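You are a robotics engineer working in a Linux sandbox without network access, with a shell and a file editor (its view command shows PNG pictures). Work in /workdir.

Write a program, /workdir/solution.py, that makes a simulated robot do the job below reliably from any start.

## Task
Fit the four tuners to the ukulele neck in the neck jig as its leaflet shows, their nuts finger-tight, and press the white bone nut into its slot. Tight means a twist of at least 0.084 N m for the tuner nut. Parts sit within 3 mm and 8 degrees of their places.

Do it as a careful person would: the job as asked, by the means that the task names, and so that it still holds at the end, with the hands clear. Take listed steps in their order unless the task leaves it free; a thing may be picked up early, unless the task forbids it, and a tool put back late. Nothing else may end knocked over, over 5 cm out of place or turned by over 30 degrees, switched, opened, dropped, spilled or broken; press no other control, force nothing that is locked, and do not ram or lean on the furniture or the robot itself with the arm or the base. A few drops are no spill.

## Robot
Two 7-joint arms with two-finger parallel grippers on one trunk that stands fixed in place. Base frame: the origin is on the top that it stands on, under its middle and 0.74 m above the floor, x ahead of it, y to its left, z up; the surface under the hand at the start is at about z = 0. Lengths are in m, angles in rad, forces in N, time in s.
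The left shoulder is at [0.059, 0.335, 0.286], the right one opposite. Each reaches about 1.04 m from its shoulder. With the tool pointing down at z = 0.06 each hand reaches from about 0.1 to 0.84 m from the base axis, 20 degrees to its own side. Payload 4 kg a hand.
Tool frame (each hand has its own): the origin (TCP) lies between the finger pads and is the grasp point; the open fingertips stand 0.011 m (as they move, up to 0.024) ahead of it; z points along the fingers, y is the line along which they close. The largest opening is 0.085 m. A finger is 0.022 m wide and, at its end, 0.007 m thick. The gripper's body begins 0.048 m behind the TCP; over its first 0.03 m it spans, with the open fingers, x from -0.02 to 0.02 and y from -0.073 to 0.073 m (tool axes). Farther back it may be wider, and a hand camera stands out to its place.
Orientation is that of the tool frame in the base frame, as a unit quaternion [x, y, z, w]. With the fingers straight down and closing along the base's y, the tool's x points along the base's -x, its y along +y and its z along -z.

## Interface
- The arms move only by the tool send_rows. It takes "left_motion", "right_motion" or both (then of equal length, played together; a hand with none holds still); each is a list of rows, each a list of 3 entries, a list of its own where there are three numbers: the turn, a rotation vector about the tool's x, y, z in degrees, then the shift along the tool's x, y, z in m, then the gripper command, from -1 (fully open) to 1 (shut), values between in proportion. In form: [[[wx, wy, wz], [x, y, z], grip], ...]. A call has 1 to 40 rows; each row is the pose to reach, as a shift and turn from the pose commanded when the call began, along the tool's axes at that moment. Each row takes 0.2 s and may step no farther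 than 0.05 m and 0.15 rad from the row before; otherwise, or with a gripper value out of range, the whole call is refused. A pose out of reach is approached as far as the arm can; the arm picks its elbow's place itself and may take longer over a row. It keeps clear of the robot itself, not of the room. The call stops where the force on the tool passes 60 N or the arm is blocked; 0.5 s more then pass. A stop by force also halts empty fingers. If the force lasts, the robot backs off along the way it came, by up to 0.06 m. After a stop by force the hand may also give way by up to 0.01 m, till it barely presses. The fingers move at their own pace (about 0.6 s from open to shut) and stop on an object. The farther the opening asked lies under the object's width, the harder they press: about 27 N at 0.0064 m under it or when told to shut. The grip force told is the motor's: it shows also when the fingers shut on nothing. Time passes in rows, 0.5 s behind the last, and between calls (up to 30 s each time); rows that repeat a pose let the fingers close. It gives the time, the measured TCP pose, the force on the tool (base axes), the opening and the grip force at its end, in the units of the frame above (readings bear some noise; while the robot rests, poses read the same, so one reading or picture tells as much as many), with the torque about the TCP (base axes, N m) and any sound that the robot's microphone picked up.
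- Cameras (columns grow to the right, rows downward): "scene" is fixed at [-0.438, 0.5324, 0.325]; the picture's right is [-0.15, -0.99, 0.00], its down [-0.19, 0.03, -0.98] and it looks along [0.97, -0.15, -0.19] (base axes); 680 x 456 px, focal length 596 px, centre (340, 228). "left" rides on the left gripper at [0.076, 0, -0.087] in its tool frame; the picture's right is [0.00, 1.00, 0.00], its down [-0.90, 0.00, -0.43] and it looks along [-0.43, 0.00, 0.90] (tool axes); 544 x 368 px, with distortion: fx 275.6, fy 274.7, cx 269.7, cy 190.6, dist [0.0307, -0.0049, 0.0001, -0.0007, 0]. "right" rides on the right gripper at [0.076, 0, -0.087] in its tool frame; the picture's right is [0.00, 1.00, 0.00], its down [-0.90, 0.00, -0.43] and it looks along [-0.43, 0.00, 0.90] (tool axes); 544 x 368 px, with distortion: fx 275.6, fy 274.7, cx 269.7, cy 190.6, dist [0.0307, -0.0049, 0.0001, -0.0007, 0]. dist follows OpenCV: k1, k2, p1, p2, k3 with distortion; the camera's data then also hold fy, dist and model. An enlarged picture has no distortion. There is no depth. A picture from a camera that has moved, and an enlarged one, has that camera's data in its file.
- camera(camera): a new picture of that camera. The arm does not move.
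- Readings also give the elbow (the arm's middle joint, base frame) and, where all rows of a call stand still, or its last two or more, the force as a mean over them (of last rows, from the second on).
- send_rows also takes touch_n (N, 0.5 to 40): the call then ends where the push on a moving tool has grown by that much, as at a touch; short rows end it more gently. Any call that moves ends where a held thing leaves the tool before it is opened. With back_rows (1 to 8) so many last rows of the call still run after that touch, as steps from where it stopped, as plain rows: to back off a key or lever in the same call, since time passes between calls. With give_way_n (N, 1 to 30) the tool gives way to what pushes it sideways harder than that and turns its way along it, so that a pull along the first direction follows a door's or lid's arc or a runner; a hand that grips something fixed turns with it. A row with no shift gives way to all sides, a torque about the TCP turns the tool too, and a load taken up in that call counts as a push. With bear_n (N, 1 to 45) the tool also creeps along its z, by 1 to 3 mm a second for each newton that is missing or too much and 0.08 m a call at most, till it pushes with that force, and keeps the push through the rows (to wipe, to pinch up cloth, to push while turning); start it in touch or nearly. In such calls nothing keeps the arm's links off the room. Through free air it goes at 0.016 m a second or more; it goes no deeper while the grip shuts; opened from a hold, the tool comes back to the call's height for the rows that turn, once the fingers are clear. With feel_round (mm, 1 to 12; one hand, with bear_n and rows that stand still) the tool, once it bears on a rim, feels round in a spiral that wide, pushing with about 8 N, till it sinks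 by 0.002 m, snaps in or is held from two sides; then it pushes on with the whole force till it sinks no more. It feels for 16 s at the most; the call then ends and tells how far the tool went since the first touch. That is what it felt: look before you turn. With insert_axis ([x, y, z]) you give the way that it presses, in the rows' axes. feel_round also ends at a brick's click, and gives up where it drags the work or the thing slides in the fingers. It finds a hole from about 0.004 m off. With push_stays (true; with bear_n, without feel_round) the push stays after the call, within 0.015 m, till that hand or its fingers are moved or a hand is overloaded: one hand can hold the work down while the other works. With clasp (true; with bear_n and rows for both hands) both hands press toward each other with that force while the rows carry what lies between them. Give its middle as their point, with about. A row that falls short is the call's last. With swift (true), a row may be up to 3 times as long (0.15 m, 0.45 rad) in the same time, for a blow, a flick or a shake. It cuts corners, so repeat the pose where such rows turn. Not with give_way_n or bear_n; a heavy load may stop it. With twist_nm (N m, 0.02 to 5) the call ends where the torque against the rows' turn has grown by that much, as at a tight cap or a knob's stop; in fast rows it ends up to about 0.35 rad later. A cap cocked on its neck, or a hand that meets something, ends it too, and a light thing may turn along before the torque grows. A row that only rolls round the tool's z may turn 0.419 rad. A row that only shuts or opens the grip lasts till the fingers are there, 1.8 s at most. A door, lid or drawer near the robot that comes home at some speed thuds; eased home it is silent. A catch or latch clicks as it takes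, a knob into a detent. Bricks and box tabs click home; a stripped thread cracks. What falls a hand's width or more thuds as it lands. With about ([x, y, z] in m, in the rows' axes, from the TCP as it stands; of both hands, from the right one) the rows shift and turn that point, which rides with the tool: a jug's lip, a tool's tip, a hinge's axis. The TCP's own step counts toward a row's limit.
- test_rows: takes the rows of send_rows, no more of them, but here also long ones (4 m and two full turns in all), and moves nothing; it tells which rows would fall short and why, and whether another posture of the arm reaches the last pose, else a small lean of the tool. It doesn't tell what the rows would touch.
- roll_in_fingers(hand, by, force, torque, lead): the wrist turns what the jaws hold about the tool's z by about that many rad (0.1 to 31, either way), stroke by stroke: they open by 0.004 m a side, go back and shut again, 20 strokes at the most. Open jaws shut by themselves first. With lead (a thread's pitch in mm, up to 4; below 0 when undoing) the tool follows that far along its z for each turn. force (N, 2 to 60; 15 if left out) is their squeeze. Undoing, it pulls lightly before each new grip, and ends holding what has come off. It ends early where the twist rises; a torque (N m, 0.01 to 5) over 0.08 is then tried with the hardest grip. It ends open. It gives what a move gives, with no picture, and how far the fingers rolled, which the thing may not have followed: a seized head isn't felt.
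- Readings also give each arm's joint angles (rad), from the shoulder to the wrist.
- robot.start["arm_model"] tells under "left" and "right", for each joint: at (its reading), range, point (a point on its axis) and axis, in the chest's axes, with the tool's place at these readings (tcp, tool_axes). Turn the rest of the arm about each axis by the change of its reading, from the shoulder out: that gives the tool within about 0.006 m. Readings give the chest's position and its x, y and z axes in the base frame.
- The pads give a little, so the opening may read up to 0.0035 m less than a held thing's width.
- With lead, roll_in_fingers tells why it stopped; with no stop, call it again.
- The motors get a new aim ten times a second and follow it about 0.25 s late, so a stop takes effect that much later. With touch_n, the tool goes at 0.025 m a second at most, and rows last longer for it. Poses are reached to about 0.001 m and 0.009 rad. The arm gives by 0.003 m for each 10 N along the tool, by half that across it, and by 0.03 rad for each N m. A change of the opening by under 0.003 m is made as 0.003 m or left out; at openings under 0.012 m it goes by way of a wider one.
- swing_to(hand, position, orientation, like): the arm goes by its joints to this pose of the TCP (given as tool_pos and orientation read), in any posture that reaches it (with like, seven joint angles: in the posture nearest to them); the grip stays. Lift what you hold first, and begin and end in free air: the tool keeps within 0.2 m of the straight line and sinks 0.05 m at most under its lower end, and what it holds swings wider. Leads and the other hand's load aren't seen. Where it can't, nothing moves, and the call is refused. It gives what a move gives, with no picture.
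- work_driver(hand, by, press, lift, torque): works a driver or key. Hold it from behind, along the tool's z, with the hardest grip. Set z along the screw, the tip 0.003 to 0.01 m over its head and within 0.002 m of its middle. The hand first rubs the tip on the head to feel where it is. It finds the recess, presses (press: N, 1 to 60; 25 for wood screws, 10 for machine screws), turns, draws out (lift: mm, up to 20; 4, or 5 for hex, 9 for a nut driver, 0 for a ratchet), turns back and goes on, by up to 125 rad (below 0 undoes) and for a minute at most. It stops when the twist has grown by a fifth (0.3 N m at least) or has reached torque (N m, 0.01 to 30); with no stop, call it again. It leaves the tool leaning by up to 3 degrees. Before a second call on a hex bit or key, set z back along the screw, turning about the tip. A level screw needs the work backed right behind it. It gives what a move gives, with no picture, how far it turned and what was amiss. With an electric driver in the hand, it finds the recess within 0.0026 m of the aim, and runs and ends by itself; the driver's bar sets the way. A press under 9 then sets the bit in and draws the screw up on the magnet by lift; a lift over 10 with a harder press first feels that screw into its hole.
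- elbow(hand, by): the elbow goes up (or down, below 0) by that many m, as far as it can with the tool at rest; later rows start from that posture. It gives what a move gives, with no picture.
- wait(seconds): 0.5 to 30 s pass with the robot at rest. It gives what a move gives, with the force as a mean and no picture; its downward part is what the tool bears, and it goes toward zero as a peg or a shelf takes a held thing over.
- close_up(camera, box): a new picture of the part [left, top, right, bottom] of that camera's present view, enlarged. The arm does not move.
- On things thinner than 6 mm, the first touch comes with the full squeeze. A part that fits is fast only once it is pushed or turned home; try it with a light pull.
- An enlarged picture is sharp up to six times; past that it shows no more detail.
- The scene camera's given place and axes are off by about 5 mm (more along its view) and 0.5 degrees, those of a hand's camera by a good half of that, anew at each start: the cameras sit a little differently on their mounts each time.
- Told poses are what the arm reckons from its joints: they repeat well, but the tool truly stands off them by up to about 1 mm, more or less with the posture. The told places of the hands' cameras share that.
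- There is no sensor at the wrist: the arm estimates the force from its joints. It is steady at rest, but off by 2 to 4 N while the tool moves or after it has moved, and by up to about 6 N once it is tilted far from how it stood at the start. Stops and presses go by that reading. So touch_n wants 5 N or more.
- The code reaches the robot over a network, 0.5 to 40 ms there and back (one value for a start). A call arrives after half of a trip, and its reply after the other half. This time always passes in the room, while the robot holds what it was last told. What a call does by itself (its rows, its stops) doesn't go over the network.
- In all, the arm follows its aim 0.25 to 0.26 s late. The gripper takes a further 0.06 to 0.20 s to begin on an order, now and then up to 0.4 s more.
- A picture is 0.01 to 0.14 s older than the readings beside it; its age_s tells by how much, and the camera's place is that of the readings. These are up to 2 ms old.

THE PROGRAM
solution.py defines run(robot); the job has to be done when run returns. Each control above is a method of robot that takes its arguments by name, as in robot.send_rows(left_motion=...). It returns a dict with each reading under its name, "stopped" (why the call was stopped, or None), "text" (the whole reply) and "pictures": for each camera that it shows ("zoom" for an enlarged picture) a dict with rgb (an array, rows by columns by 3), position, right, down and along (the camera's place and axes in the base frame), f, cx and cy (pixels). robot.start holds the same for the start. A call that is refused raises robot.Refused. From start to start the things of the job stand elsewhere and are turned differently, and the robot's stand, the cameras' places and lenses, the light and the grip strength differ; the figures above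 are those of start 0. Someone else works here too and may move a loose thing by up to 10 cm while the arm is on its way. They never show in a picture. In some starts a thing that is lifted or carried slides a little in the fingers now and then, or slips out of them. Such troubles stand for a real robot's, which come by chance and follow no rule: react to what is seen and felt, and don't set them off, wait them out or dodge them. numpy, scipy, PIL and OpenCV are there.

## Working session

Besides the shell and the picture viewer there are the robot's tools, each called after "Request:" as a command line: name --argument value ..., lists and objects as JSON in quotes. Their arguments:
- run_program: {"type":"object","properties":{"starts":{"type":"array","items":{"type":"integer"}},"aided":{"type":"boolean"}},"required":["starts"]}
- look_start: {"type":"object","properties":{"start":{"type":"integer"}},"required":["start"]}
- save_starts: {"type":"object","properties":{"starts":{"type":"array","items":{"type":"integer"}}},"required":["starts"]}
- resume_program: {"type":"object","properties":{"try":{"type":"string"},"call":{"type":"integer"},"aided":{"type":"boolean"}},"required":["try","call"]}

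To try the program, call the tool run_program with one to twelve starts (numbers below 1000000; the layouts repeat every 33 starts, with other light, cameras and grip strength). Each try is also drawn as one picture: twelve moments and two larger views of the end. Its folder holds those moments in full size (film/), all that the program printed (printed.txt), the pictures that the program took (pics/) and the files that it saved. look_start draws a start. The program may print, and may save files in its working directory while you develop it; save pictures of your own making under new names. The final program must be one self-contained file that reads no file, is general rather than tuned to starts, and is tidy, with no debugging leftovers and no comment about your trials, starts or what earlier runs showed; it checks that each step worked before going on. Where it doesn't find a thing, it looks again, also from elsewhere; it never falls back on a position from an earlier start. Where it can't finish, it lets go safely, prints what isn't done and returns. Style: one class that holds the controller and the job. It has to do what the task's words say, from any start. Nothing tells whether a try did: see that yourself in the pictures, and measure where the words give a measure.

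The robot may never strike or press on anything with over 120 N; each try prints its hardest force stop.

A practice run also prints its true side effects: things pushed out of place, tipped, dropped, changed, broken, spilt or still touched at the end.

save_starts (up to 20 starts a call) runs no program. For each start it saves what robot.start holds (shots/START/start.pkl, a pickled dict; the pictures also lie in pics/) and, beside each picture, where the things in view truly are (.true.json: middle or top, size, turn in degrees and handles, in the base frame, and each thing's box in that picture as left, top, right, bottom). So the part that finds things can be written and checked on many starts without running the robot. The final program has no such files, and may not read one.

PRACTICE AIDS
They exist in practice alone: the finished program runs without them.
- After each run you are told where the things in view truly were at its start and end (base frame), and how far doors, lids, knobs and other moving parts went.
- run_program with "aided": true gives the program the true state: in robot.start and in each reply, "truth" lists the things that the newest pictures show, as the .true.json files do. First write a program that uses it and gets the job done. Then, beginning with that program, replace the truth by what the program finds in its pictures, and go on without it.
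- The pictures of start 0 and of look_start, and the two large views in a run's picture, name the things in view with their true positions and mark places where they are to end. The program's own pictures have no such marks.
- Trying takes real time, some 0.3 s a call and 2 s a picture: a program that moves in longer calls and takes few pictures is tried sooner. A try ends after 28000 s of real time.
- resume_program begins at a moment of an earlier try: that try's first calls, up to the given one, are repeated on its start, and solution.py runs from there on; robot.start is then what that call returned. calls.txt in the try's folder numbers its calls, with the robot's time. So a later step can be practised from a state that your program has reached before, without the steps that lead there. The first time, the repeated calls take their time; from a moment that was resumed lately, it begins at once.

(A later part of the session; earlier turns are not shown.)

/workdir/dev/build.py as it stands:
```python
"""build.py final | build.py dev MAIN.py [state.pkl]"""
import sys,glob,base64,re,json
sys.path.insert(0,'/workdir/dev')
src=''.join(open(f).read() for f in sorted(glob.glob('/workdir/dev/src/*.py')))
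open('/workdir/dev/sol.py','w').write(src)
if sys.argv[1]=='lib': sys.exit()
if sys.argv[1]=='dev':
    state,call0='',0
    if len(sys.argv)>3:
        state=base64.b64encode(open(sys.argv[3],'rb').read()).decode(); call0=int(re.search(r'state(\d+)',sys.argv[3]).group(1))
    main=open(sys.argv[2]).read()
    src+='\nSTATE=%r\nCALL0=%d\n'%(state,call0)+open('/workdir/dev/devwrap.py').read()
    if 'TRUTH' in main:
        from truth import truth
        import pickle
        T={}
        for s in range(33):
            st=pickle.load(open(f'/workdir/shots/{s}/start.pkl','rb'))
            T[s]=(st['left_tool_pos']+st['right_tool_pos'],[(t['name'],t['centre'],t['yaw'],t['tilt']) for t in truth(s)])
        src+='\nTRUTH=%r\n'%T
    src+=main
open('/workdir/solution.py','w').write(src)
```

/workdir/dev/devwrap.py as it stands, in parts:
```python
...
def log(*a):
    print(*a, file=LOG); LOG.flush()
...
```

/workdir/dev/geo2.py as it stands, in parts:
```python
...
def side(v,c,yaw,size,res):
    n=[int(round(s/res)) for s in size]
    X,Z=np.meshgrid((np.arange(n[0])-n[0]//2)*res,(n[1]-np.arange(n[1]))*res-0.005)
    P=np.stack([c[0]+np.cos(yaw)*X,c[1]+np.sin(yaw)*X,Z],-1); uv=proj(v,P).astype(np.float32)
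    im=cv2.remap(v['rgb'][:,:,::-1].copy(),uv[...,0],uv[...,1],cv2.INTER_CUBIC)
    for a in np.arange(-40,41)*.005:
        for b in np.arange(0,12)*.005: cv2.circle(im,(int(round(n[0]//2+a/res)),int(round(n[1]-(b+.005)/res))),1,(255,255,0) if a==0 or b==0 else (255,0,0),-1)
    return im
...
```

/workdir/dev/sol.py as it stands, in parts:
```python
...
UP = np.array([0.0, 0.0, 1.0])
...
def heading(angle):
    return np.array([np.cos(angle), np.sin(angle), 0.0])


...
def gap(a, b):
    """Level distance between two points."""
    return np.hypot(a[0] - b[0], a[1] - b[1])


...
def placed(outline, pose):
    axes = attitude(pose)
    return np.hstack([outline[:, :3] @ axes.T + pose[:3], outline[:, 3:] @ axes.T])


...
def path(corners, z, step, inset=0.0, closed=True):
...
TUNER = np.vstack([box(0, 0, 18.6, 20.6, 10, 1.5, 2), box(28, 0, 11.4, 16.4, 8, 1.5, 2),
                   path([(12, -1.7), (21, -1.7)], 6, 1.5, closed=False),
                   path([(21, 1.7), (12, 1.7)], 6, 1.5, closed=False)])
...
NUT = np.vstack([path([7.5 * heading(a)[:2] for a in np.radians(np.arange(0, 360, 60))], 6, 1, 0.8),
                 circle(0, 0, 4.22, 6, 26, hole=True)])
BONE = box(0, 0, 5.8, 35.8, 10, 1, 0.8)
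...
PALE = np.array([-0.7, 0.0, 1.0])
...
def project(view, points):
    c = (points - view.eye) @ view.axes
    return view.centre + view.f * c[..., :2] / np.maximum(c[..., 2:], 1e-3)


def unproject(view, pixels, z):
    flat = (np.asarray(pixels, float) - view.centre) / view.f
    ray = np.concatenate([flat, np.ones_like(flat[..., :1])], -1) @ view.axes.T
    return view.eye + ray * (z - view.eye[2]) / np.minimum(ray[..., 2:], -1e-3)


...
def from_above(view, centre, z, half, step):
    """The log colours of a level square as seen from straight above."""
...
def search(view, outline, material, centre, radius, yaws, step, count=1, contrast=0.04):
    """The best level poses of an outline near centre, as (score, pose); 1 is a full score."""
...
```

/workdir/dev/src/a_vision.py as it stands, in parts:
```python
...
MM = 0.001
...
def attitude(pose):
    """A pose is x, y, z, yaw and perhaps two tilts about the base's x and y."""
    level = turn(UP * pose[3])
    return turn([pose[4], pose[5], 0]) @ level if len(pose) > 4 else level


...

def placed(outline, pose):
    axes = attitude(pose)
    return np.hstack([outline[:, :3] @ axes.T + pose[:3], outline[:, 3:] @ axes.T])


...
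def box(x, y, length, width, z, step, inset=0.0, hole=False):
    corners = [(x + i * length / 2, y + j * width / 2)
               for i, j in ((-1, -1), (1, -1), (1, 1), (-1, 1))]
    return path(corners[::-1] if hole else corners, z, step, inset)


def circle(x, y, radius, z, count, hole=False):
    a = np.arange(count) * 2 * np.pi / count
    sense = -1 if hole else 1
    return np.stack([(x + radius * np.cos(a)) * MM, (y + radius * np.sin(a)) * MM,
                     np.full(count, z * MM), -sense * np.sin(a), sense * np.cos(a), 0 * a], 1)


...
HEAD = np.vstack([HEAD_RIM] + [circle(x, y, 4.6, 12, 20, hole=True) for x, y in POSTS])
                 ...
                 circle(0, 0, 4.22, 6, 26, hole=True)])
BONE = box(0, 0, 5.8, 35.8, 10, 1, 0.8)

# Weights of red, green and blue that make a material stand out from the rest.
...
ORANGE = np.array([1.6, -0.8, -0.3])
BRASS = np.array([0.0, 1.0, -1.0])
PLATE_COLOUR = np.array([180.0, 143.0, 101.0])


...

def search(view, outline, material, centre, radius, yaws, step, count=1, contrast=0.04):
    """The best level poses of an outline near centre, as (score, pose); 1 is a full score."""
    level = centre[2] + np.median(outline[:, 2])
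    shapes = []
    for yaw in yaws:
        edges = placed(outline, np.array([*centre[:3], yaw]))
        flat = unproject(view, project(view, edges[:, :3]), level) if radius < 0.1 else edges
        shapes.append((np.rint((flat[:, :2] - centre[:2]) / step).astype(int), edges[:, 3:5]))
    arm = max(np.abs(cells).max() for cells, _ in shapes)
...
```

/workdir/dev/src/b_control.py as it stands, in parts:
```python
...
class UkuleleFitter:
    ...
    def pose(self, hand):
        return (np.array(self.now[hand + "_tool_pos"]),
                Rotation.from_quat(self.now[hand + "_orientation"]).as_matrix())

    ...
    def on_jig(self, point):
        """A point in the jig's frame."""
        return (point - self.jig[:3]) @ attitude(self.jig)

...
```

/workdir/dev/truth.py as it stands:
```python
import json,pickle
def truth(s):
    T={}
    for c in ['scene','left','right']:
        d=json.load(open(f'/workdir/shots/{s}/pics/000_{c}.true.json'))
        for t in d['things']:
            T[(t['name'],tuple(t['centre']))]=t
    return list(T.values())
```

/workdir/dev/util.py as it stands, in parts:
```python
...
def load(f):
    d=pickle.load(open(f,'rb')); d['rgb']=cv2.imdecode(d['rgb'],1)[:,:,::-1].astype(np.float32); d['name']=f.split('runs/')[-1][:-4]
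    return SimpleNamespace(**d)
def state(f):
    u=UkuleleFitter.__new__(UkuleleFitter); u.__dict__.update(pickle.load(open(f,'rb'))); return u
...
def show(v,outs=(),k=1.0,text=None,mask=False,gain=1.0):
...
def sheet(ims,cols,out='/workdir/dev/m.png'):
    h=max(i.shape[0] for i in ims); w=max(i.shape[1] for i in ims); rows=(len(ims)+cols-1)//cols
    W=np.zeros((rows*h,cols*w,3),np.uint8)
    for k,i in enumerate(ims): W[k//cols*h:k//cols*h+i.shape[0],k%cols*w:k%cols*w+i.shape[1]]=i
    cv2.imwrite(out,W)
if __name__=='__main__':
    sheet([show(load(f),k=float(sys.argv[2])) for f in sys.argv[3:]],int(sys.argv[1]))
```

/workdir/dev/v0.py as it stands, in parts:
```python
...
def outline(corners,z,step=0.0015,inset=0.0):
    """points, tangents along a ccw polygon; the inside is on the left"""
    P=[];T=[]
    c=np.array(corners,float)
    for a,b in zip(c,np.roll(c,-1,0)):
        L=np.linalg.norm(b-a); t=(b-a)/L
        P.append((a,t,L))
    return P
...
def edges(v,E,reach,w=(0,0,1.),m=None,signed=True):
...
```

```bash
cd /workdir; cat > dev/s1.py <<'E'
import sys; sys.path.insert(0,'/workdir/dev')
from util import *
K={'ukulele tuner':(TUNER,np.arange(0,360,10)),'tuner nut':(NUT,np.arange(0,60,12)),'white bone nut':(BONE,np.arange(0,180,9))}
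def truepos(t):
    c=np.array(t['centre']); 
    if t['name']=='ukulele tuner': c=c-0.012*heading(np.radians(t['yaw']+90))*SG
    return c
SG=float(sys.argv[2]) if len(sys.argv)>2 else 1
res={k:([],[]) for k in K}
for d in sorted(glob.glob('/workdir/runs/00[78]_start*')):
    s=int(d.split('start')[-1]); T=truth(s); u=state(sorted(glob.glob(d+'/state*'))[0])
    F=sorted(glob.glob(d+'/v*_run.pkl'))[:6]
    best={}
    for f in F:
        v=load(f); c=unproject(v,np.array(v.size)/2,0.)
        for k,(o,y) in K.items():
            for sc,p in search(v,o,PALE,c,0.25,np.radians(y),0.001,6,float(sys.argv[1])):
                j=u.on_jig(p[:3])
                if not(-.44<j[0]<.3 and -.3<j[1]<.4): continue
                dd=[(gap(truepos(t),p),i) for i,t in enumerate(T) if t['name']==k]; e,i=min(dd)
                if e<0.014: best[k,i]=max(best.get((k,i),(0,0)),(sc,e))
                else:
                    near=min(T,key=lambda t:gap(t['centre'],p))
                    res[k][1].append((round(sc,2),s,near['name'][-5:] if gap(near['centre'],p)<.035 else (j[:2]*1000).astype(int).tolist()))
    for i,t in enumerate(T):
        if t['name'] in K: res[t['name']][0].append((round(best.get((t['name'],i),(0,0))[0],2),s,int(1000*best.get((t['name'],i),(0,0))[1])))
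for k in K:
    print(k); print(' true',sorted(res[k][0])[:14],'median',np.median([r[0] for r in res[k][0]])); print(' false',sorted(res[k][1],key=lambda r:-r[0])[:22])
E
time python3 dev/s1.py 0.02
```

```text
ukulele tuner
 true [(0.52, 5, 3), (0.52, 5, 3), (0.7, 0, 4), (0.78, 28, 0), (0.82, 10, 2), (0.84, 6, 5), (0.84, 14, 0), (0.85, 5, 3), (0.85, 23, 0), (0.86, 1, 1), (0.86, 5, 4), (0.86, 6, 7), (0.86, 14, 2), (0.86, 24, 1)] median 0.91
 false [(0.96, 5, [-290, -15]), (0.94, 1, [32, 128]), (0.87, 5, [-290, -15]), (0.74, 5, [-290, -14]), (0.74, 5, [-290, -13]), (0.6, 5, [251, -155]), (0.57, 24, 'tuner'), (0.57, 6, [234, -120]), (0.57, 6, [1, 338]), (0.57, 1, [2, 117]), (0.57, 14, [253, -140]), (0.57, 14, 'tuner'), (0.57, 28, [219, -121]), (0.56, 5, [251, -154]), (0.56, 6, 'tuner'), (0.56, 6, 'tuner'), (0.56, 1, [196, -133]), (0.56, 10, 'tuner'), (0.56, 24, [213, -159]), (0.56, 24, 'tuner'), (0.55, 24, 'tuner'), (0.55, 5, 'tuner')]
tuner nut
 true [(0.96, 28, 3), (0.97, 0, 1), (0.97, 0, 2), (0.97, 1, 1), (0.97, 5, 2), (0.97, 5, 3), (0.97, 6, 2), (0.97, 6, 5), (0.97, 10, 1), (0.97, 14, 1), (0.97, 23, 2), (0.97, 24, 0), (0.97, 24, 0), (0.97, 24, 0)] median 0.98
 false [(0.98, 23, [-356, 199]), (0.75, 24, [41, -166]), (0.74, 24, [41, -166]), (0.71, 5, [30, -170]), (0.69, 5, [32, -170]), (0.65, 1, [25, -146]), (0.64, 6, [15, -141]), (0.61, 24, [-126, -284]), (0.6, 1, [25, -106]), (0.59, 24, [-7, -164]), (0.59, 5, [30, -129]), (0.58, 6, [-133, -281]), (0.58, 10, [93, -152]), (0.57, 5, [31, -129]), (0.57, 6, [11, -101]), (0.57, 10, [-132, -283]), (0.57, 23, 'tuner'), (0.57, 9, [1, -103]), (0.57, 9, [2, -143]), (0.56, 24, [-133, -285]), (0.56, 6, [41, -191]), (0.56, 24, 'tuner')]
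white bone nut
 true [(0.92, 24, 2), (0.92, 24, 2), (0.93, 23, 2), (0.95, 28, 1), (0.96, 1, 0), (0.96, 6, 7), (0.97, 0, 2), (0.97, 5, 3), (0.97, 5, 4), (0.97, 9, 0), (0.97, 10, 2), (0.97, 14, 1)] median 0.965
 false [(0.87, 1, [219, -125]), (0.87, 23, [-38, 334]), (0.87, 28, [242, -110]), (0.87, 28, [-39, 327]), (0.87, 9, [-40, 326]), (0.87, 9, [-37, 338]), (0.86, 1, [281, -125]), (0.86, 28, [-36, 339]), (0.85, 0, [111, -200]), (0.85, 9, [31, -190]), (0.85, 9, [18, -191]), (0.85, 9, [-206, -239]), (0.84, 24, [28, 32]), (0.84, 1, [26, -192]), (0.84, 1, [28, 34]), (0.84, 10, [58, -214]), (0.84, 23, [12, -206]), (0.84, 28, [196, -117]), (0.84, 28, [212, -112]), (0.84, 28, [18, -192]), (0.84, 5, [28, 33]), (0.83, 0, [91, -198])]
real	2m22.772s
user	2m19.239s
sys	0m4.027s
```

```bash
cd /workdir; cat > dev/s2.py <<'E'
import sys; sys.path.insert(0,'/workdir/dev')
from util import *
K={'ukulele tuner':(TUNER,np.arange(0,360,12),.5,.040),'tuner nut':(NUT,np.arange(0,60,15),.6,.012),'white bone nut':(BONE,np.arange(0,180,10),.65,.022)}
def truepos(t):
    c=np.array(t['centre']); 
    if t['name']=='ukulele tuner': c=c-0.012*heading(np.radians(t['yaw']+90))
    return c
def chroma(v,P):
    px=project(v,P).astype(np.float32)[None]; c=np.log(cv2.remap(v.rgb,px[...,0],px[...,1],cv2.INTER_LINEAR,borderMode=cv2.BORDER_REPLICATE)[0]+10); return c[:,2]-c[:,0]
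res={k:([],[]) for k in K}
for d in sorted(glob.glob('/workdir/runs/00[78]_start*')):
    s=int(d.split('start')[-1]); T=truth(s); u=state(sorted(glob.glob(d+'/state*'))[0])
    for f in sorted(glob.glob(d+'/v*_run.pkl'))[:6]:
        v=load(f); c=unproject(v,np.array(v.size)/2,0.)
        for k,(o,y,th,R) in K.items():
            for sc,p in search(v,o,PALE,c,0.24,np.radians(y),0.0012,6,0.02):
                j=u.on_jig(p[:3])
                if sc<th or not(-.44<j[0]<.3 and -.3<j[1]<.4): continue
                s2,p=search(v,o,PALE,p,0.004,p[3]+np.radians(np.arange(-9,10,3)),0.0005,1,0.02)[0]
                E=placed(o,p); n=np.cross(E[:,3:],UP)
                ch=np.median(chroma(v,E[:,:3]-0.0012*n))-np.median(chroma(v,E[:,:3]+0.005*n))
                e,i=min((gap(truepos(t),p),i) for i,t in enumerate(T) if t['name']==k)
                res[k][int(e>.014)].append((round(s2,2),round(sc,2),round(float(ch),2),s,(j[:2]*1000).astype(int).tolist()))
for k in K:
    print(k); print(' true',sorted(res[k][0])[:10],'minch',sorted(r[2] for r in res[k][0])[:5]); print(' false',sorted(res[k][1],key=lambda r:-r[0])[:16])
E
time python3 dev/s2.py
```

```text
ukulele tuner
 true [(0.48, 0.5, 0.22, 24, [-42, 168]), (0.53, 0.51, 0.22, 5, [-176, 13]), (0.53, 0.52, 0.19, 5, [-177, 13]), (0.62, 0.58, 0.27, 6, [-207, 8]), (0.72, 0.7, 0.24, 0, [40, 151]), (0.74, 0.71, 0.3, 9, [-173, 5]), (0.82, 0.85, 0.29, 1, [-244, 13]), (0.83, 0.78, 0.3, 10, [-239, -227]), (0.83, 0.8, 0.31, 28, [-183, 232]), (0.86, 0.82, 0.3, 14, [-72, -130])] minch [0.19, 0.22, 0.22, 0.24, 0.27]
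 false [(0.96, 0.94, 0.26, 5, [-289, -12]), (0.92, 0.94, 0.3, 1, [31, 127]), (0.88, 0.86, 0.27, 5, [-290, -15]), (0.77, 0.77, 0.28, 5, [-288, -13]), (0.75, 0.72, 0.28, 5, [-291, -14]), (0.57, 0.56, 0.28, 14, [252, -139]), (0.56, 0.58, 0.26, 24, [212, -161]), (0.56, 0.55, 0.27, 5, [251, -156]), (0.55, 0.57, 0.05, 24, [230, -146]), (0.55, 0.57, 0.21, 24, [213, -161]), (0.55, 0.54, 0.24, 5, [252, -155]), (0.53, 0.54, 0.27, 6, [233, -118]), (0.53, 0.53, 0.23, 1, [2, 340]), (0.52, 0.54, 0.22, 1, [196, -135]), (0.52, 0.56, 0.02, 23, [-143, -72]), (0.52, 0.53, 0.29, 28, [220, -121])]
tuner nut
 true [(0.96, 0.93, 0.3, 23, [-195, -6]), (0.96, 0.96, 0.31, 23, [-195, -6]), (0.97, 0.94, 0.35, 14, [-205, 89]), (0.97, 0.96, 0.28, 28, [-249, -127]), (0.97, 0.96, 0.32, 24, [31, 171]), (0.97, 0.97, 0.34, 23, [-239, 42]), (0.98, 0.93, 0.25, 5, [-226, -224]), (0.98, 0.94, 0.29, 14, [-351, -123]), (0.98, 0.94, 0.32, 24, [-16, 279]), (0.98, 0.95, 0.26, 5, [-179, -175])] minch [0.25, 0.25, 0.26, 0.26, 0.27]
 false [(0.98, 0.97, 0.39, 23, [-356, 199])]
white bone nut
 true [(0.86, 0.87, 0.28, 10, [-104, 12]), (0.92, 0.94, 0.29, 23, [-305, -164]), (0.93, 0.96, 0.28, 24, [-143, -141]), (0.94, 0.96, 0.28, 24, [-144, -140]), (0.96, 0.97, 0.26, 28, [-37, 202]), (0.97, 0.94, 0.27, 0, [-41, 175]), (0.97, 0.96, 0.29, 9, [-140, 158]), (0.97, 0.96, 0.29, 14, [-113, 91]), (0.97, 0.97, 0.28, 1, [-88, -57]), (0.98, 0.95, 0.32, 5, [-147, 219])] minch [0.26, 0.27, 0.28, 0.28, 0.28]
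 false [(0.86, 0.88, 0.23, 9, [-37, 336]), (0.85, 0.83, 0.25, 9, [18, -191]), (0.84, 0.85, 0.24, 0, [111, -200]), (0.84, 0.83, 0.25, 1, [33, -192]), (0.84, 0.87, 0.24, 28, [-36, 338]), (0.84, 0.84, 0.25, 9, [31, -191]), (0.83, 0.81, 0.21, 5, [31, -212]), (0.83, 0.76, 0.1, 5, [18, -212]), (0.83, 0.8, 0.24, 1, [20, -192]), (0.83, 0.88, 0.23, 23, [-37, 338]), (0.83, 0.79, 0.24, 5, [32, -212]), (0.82, 0.82, 0.24, 23, [12, -206]), (0.82, 0.77, 0.23, 24, [32, -214]), (0.82, 0.82, 0.25, 28, [24, -192]), (0.82, 0.86, 0.24, 28, [-39, 325]), (0.82, 0.79, 0.25, 9, [-40, 324])]
real	1m31.783s
user	1m29.504s
sys	0m2.716s
```

```bash
cd /workdir; cat > dev/w0.py <<'E'
import sys; sys.path.insert(0,'/workdir/dev')
from util import *
def closeups(name,runs='00[78]'):
    out=[]
    for d in sorted(glob.glob(f'/workdir/runs/{runs}_start*')):
        cur=None
        for l in open(d+'/log.txt'):
            if l.startswith(('ukulele','tuner nut','white','brass')): cur=l
            m=re.match(r'#\d+ picture (v\d+_run)',l)
            if m and cur and cur.startswith(name):
                nums=[float(x) for x in re.findall(r'-?\d+\.?\d*',cur)]
                out.append((load(d+'/'+m.group(1)+'.pkl'),np.array(nums[:3]),nums[3],nums[4],d)); cur=None
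    return out
if __name__=='__main__':
    ims=[]
    for v,c,yaw,tilt,d in closeups('brass'):
        im=show(v,text=''); p=project(v,c).astype(int); x,y=np.clip(p,[100,80],[444,291]); im=cv2.resize(im[y-80:y+80,x-100:x+100],None,fx=1.3,fy=1.3,interpolation=cv2.INTER_CUBIC)
        cv2.putText(im,'%s z%d t%d'%(d.split('start')[-1],c[2]*1000,tilt),(3,13),0,.45,(0,255,255),1); ims.append(im)
    sheet(ims,6); print(len(ims))
E
python3 dev/w0.py
```

```text
21
```

View /workdir/dev/m.png

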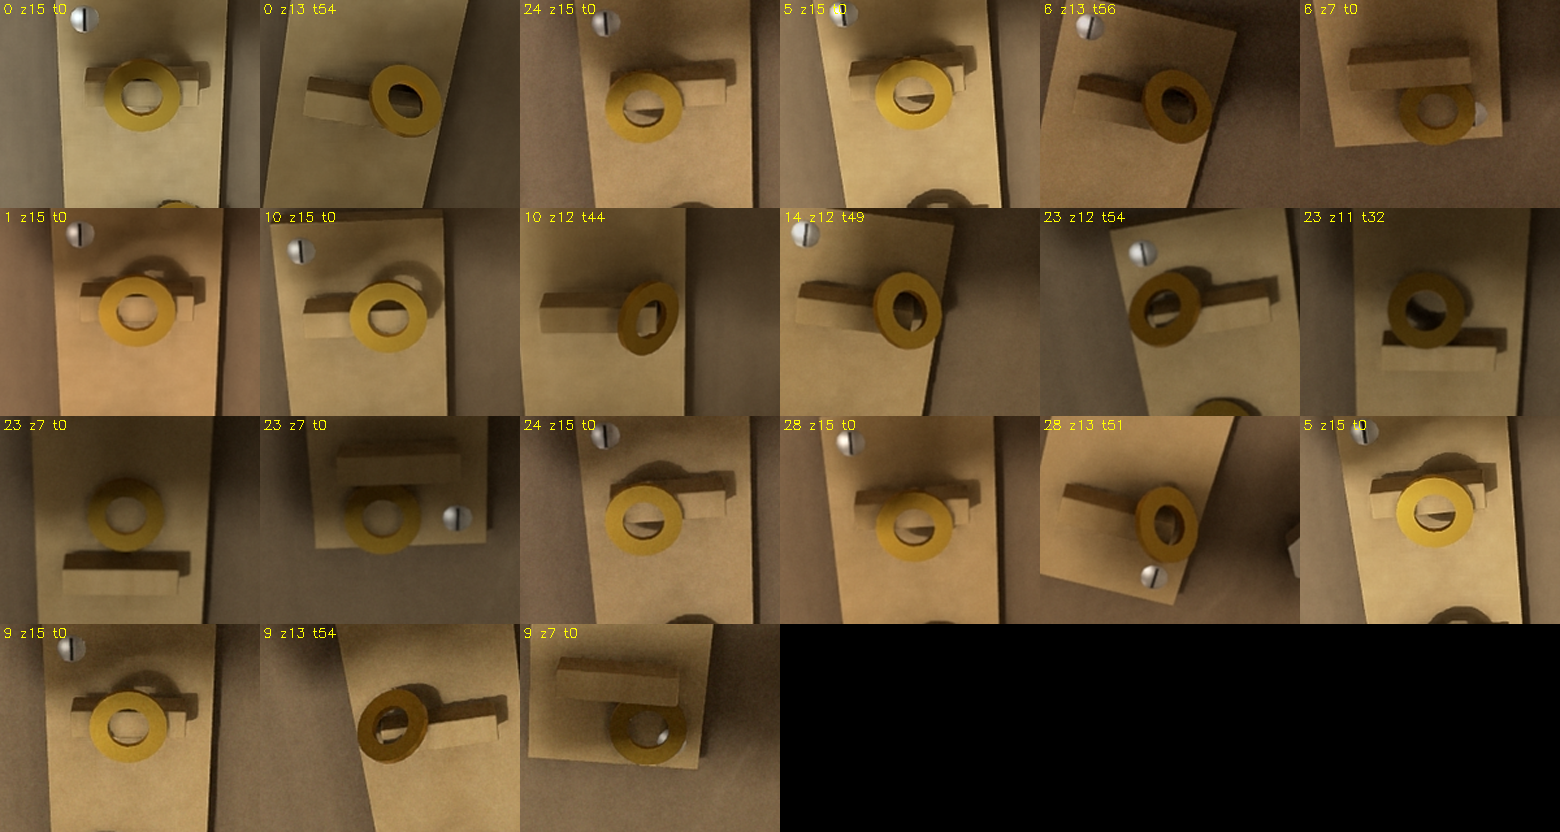

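```bash
cd /workdir; python3 - <<'E'
p='/workdir/dev/src/a_vision.py'; s=open(p).read()
s=s.replace('''def placed(outline, pose):
    axes = attitude(pose)
    return np.hstack([outline[:, :3] @ axes.T + pose[:3], outline[:, 3:] @ axes.T])
''','''def carried(outline, position, axes):
    return np.hstack([outline[:, :3] @ axes.T + position, outline[:, 3:] @ axes.T])


def placed(outline, pose):
    return carried(outline, pose[:3], attitude(pose))


def silhouette(edges, up, depth, view):
    """The outline of a thing's top, taken down to its foot where the camera sees its side."""
    facing = np.sum(np.cross(edges[:, 3:], up) * (view.eye - edges[:, :3]), 1) > 0
    return edges - np.outer(facing, np.r_[depth * up, 0, 0, 0])
''')
s=s.replace('''BONE = box(0, 0, 5.8, 35.8, 10, 1, 0.8)
''','''WASHER = np.vstack([circle(0, 0, 8, 2, 48), circle(0, 0, 4.25, 2, 26, hole=True)])
BONE = np.vstack([box(0, 0, 5.8, 35.8, 10, 1.2, 0.8),
                  path([(2.9, 17.9), (-2.9, 17.9)], 10, 0.4, 0.8, closed=False),
                  path([(-2.9, -17.9), (2.9, -17.9)], 10, 0.4, 0.8, closed=False)])
''')
s=s.replace('''PLATE_COLOUR = np.array([180.0, 143.0, 101.0])
''','''

def kind(outline, material, period, score, width, hold, turns):
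    """How to know a part and how to take it.

    It looks the same every period degrees, and is sure from this score on. It is
    width wide between the pads, the fingertips come to its point hold, and the
    hand may be turned against it by any of turns.
    """
    return SimpleNamespace(outline=outline, material=material, period=np.radians(period), score=score,
                           width=width * MM, hold=np.array(hold) * MM, turns=np.radians(turns))


KINDS = {"tuner": kind(TUNER, PALE, 360, 0.62, 22, (0, 0, 4), (0, 180)),
         "neck": kind(HEAD, ORANGE, 360, 0.55, 36, (95, 0, 4), (0,)),
         "washer": kind(WASHER, BRASS, 10, 0.45, 16, (0, 0, 0), range(0, 360, 15)),
         "nut": kind(NUT, PALE, 60, 0.8, 13, (0, 0, 1), range(0, 360, 60)),
         "bone nut": kind(BONE, PALE, 180, 0.78, 6, (0, 0, 5), (90, 270))}
''')
s=s.replace("count=1, contrast=0.04)","count=1, contrast=0.025)")
open(p,'w').write(s)
E
cat > dev/s3.py <<'E'
import sys; sys.path.insert(0,'/workdir/dev')
from util import *
N={'neck':'ukulele neck','washer':'brass tuner washer','bone nut':'white bone nut'}
def truepos(t):
    c=np.array(t['centre']); 
    if t['name']=='ukulele neck': c=c+0.122*heading(np.radians(t['yaw']))
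    return c
res={k:([],[]) for k in N}
for d in sorted(glob.glob('/workdir/runs/00[78]_start*')):
    s=int(d.split('start')[-1]); T=truth(s); u=state(sorted(glob.glob(d+'/state*'))[0]); best={}
    for f in sorted(glob.glob(d+'/v*_run.pkl'))[:6]:
        v=load(f); c=unproject(v,np.array(v.size)/2,0.)
        for k,name in N.items():
            K=KINDS[k]; c[2]=0.01*(k=='washer')
            for sc,p in search(v,K.outline,K.material,c,0.24,np.arange(0,K.period-.01,np.radians(10 if k!='neck' else 6)),0.0012 if k!='neck' else 0.0025,5):
                j=u.on_jig(p[:3])
                if not(-.44<j[0]<.3 and -.3<j[1]<.4): continue
                e,i=min((gap(truepos(t),p),i) for i,t in enumerate(T) if t['name']==name)
                if e<.016: best[k,i]=max(best.get((k,i),0),sc)
                elif k!='neck' or e>.03: res[k][1].append((round(sc,2),s,(j[:2]*1000).astype(int).tolist()))
    for k,name in N.items():
        res[k][0].extend((round(best.get((k,i),0),2),s,t['tilt']) for i,t in enumerate(T) if t['name']==name)
for k in N:
    print(k); print(' true',sorted(res[k][0])[:16]); print(' false',sorted(res[k][1],key=lambda r:-r[0])[:16])
E
time python3 dev/s3.py
```

```text
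neck
 true [(0.5, 5, 0), (0.51, 5, 0), (0.51, 14, 0), (0.57, 6, 0), (0.69, 28, 0), (0.79, 0, 0), (0.81, 24, 0), (0.81, 24, 0), (0.82, 10, 0), (0.84, 23, 0), (0.89, 1, 0), (0.97, 9, 0)]
 false [(0.51, 1, [-45, -124]), (0.49, 0, [108, -131]), (0.49, 9, [-66, -127]), (0.48, 24, [-28, -139]), (0.48, 10, [108, -137]), (0.48, 24, [-30, -141]), (0.47, 28, [-22, -113]), (0.46, 5, [90, -152]), (0.46, 9, [20, -122]), (0.45, 0, [117, -122]), (0.45, 5, [91, -151]), (0.45, 9, [-69, -117]), (0.44, 14, [8, -148]), (0.44, 28, [-19, -123]), (0.43, 10, [117, -128]), (0.43, 14, [93, -147])]
washer
 true [(0, 6, 56), (0, 14, 49), (0.37, 28, 51), (0.55, 0, 54), (0.55, 10, 44), (0.67, 23, 54), (0.82, 9, 54), (0.85, 5, 0), (0.92, 23, 0), (0.96, 14, 0), (0.97, 0, 0), (0.97, 1, 0), (0.97, 5, 0), (0.97, 5, 0), (0.97, 9, 0), (0.97, 14, 0)]
 false [(0.57, 24, [-48, -286]), (0.55, 6, [-50, -283]), (0.55, 1, [-60, -261]), (0.55, 23, [-102, -275]), (0.55, 28, [-59, -273]), (0.54, 5, [-114, -66]), (0.54, 6, [-171, -283]), (0.54, 23, [-90, -279]), (0.54, 24, [-36, -289]), (0.53, 5, [-34, -288]), (0.53, 5, [-48, -285]), (0.53, 1, [-48, -264]), (0.53, 10, [-117, -66]), (0.53, 9, [-54, -268]), (0.52, 6, [-38, -286]), (0.52, 14, [-36, -289])]
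bone nut
 true [(0.9, 0, 0), (0.91, 5, 0), (0.91, 5, 0), (0.93, 6, 0), (0.93, 23, 0), (0.94, 1, 0), (0.94, 9, 0), (0.94, 14, 0), (0.94, 24, 0), (0.95, 10, 0), (0.95, 24, 0), (0.95, 28, 0)]
 false [(0.81, 1, [97, -127]), (0.8, 28, [120, -117]), (0.78, 23, [201, -116]), (0.78, 28, [140, -116]), (0.77, 0, [168, -122]), (0.77, 5, [192, -146]), (0.77, 5, [210, -146]), (0.77, 14, [152, -140]), (0.77, 23, [241, -113]), (0.77, 24, [205, -151]), (0.77, 24, [113, -149]), (0.77, 5, [191, -148]), (0.77, 9, [72, -122]), (0.76, 24, [113, -150]), (0.76, 5, [151, -148]), (0.76, 1, [117, -128])]
real	1m0.615s
user	0m58.241s
sys	0m2.724s
```

```bash
cd /workdir; cat > dev/w1.py <<'E'
from w0 import *
ims=[]
for v,c,yaw,tilt,d in closeups('brass'):
    col,P,seen=from_above(v,c,0.012,80,0.00035); row=[]
    for m in (np.array([0,1,-1.]),np.array([.5,.5,-1.])):
        sh=col@m; sh-=np.percentile(sh,75); row.append(np.clip(60+sh*350,0,255))
    im=cv2.cvtColor(np.hstack(row).astype(np.uint8),cv2.COLOR_GRAY2BGR); cv2.putText(im,'%s z%d t%d'%(d.split('start')[-1],c[2]*1000,tilt),(3,13),0,.45,(0,255,255),1); ims.append(im)
sheet(ims,4)
E
cd dev; python3 w1.py
```

```text
(no output)
```

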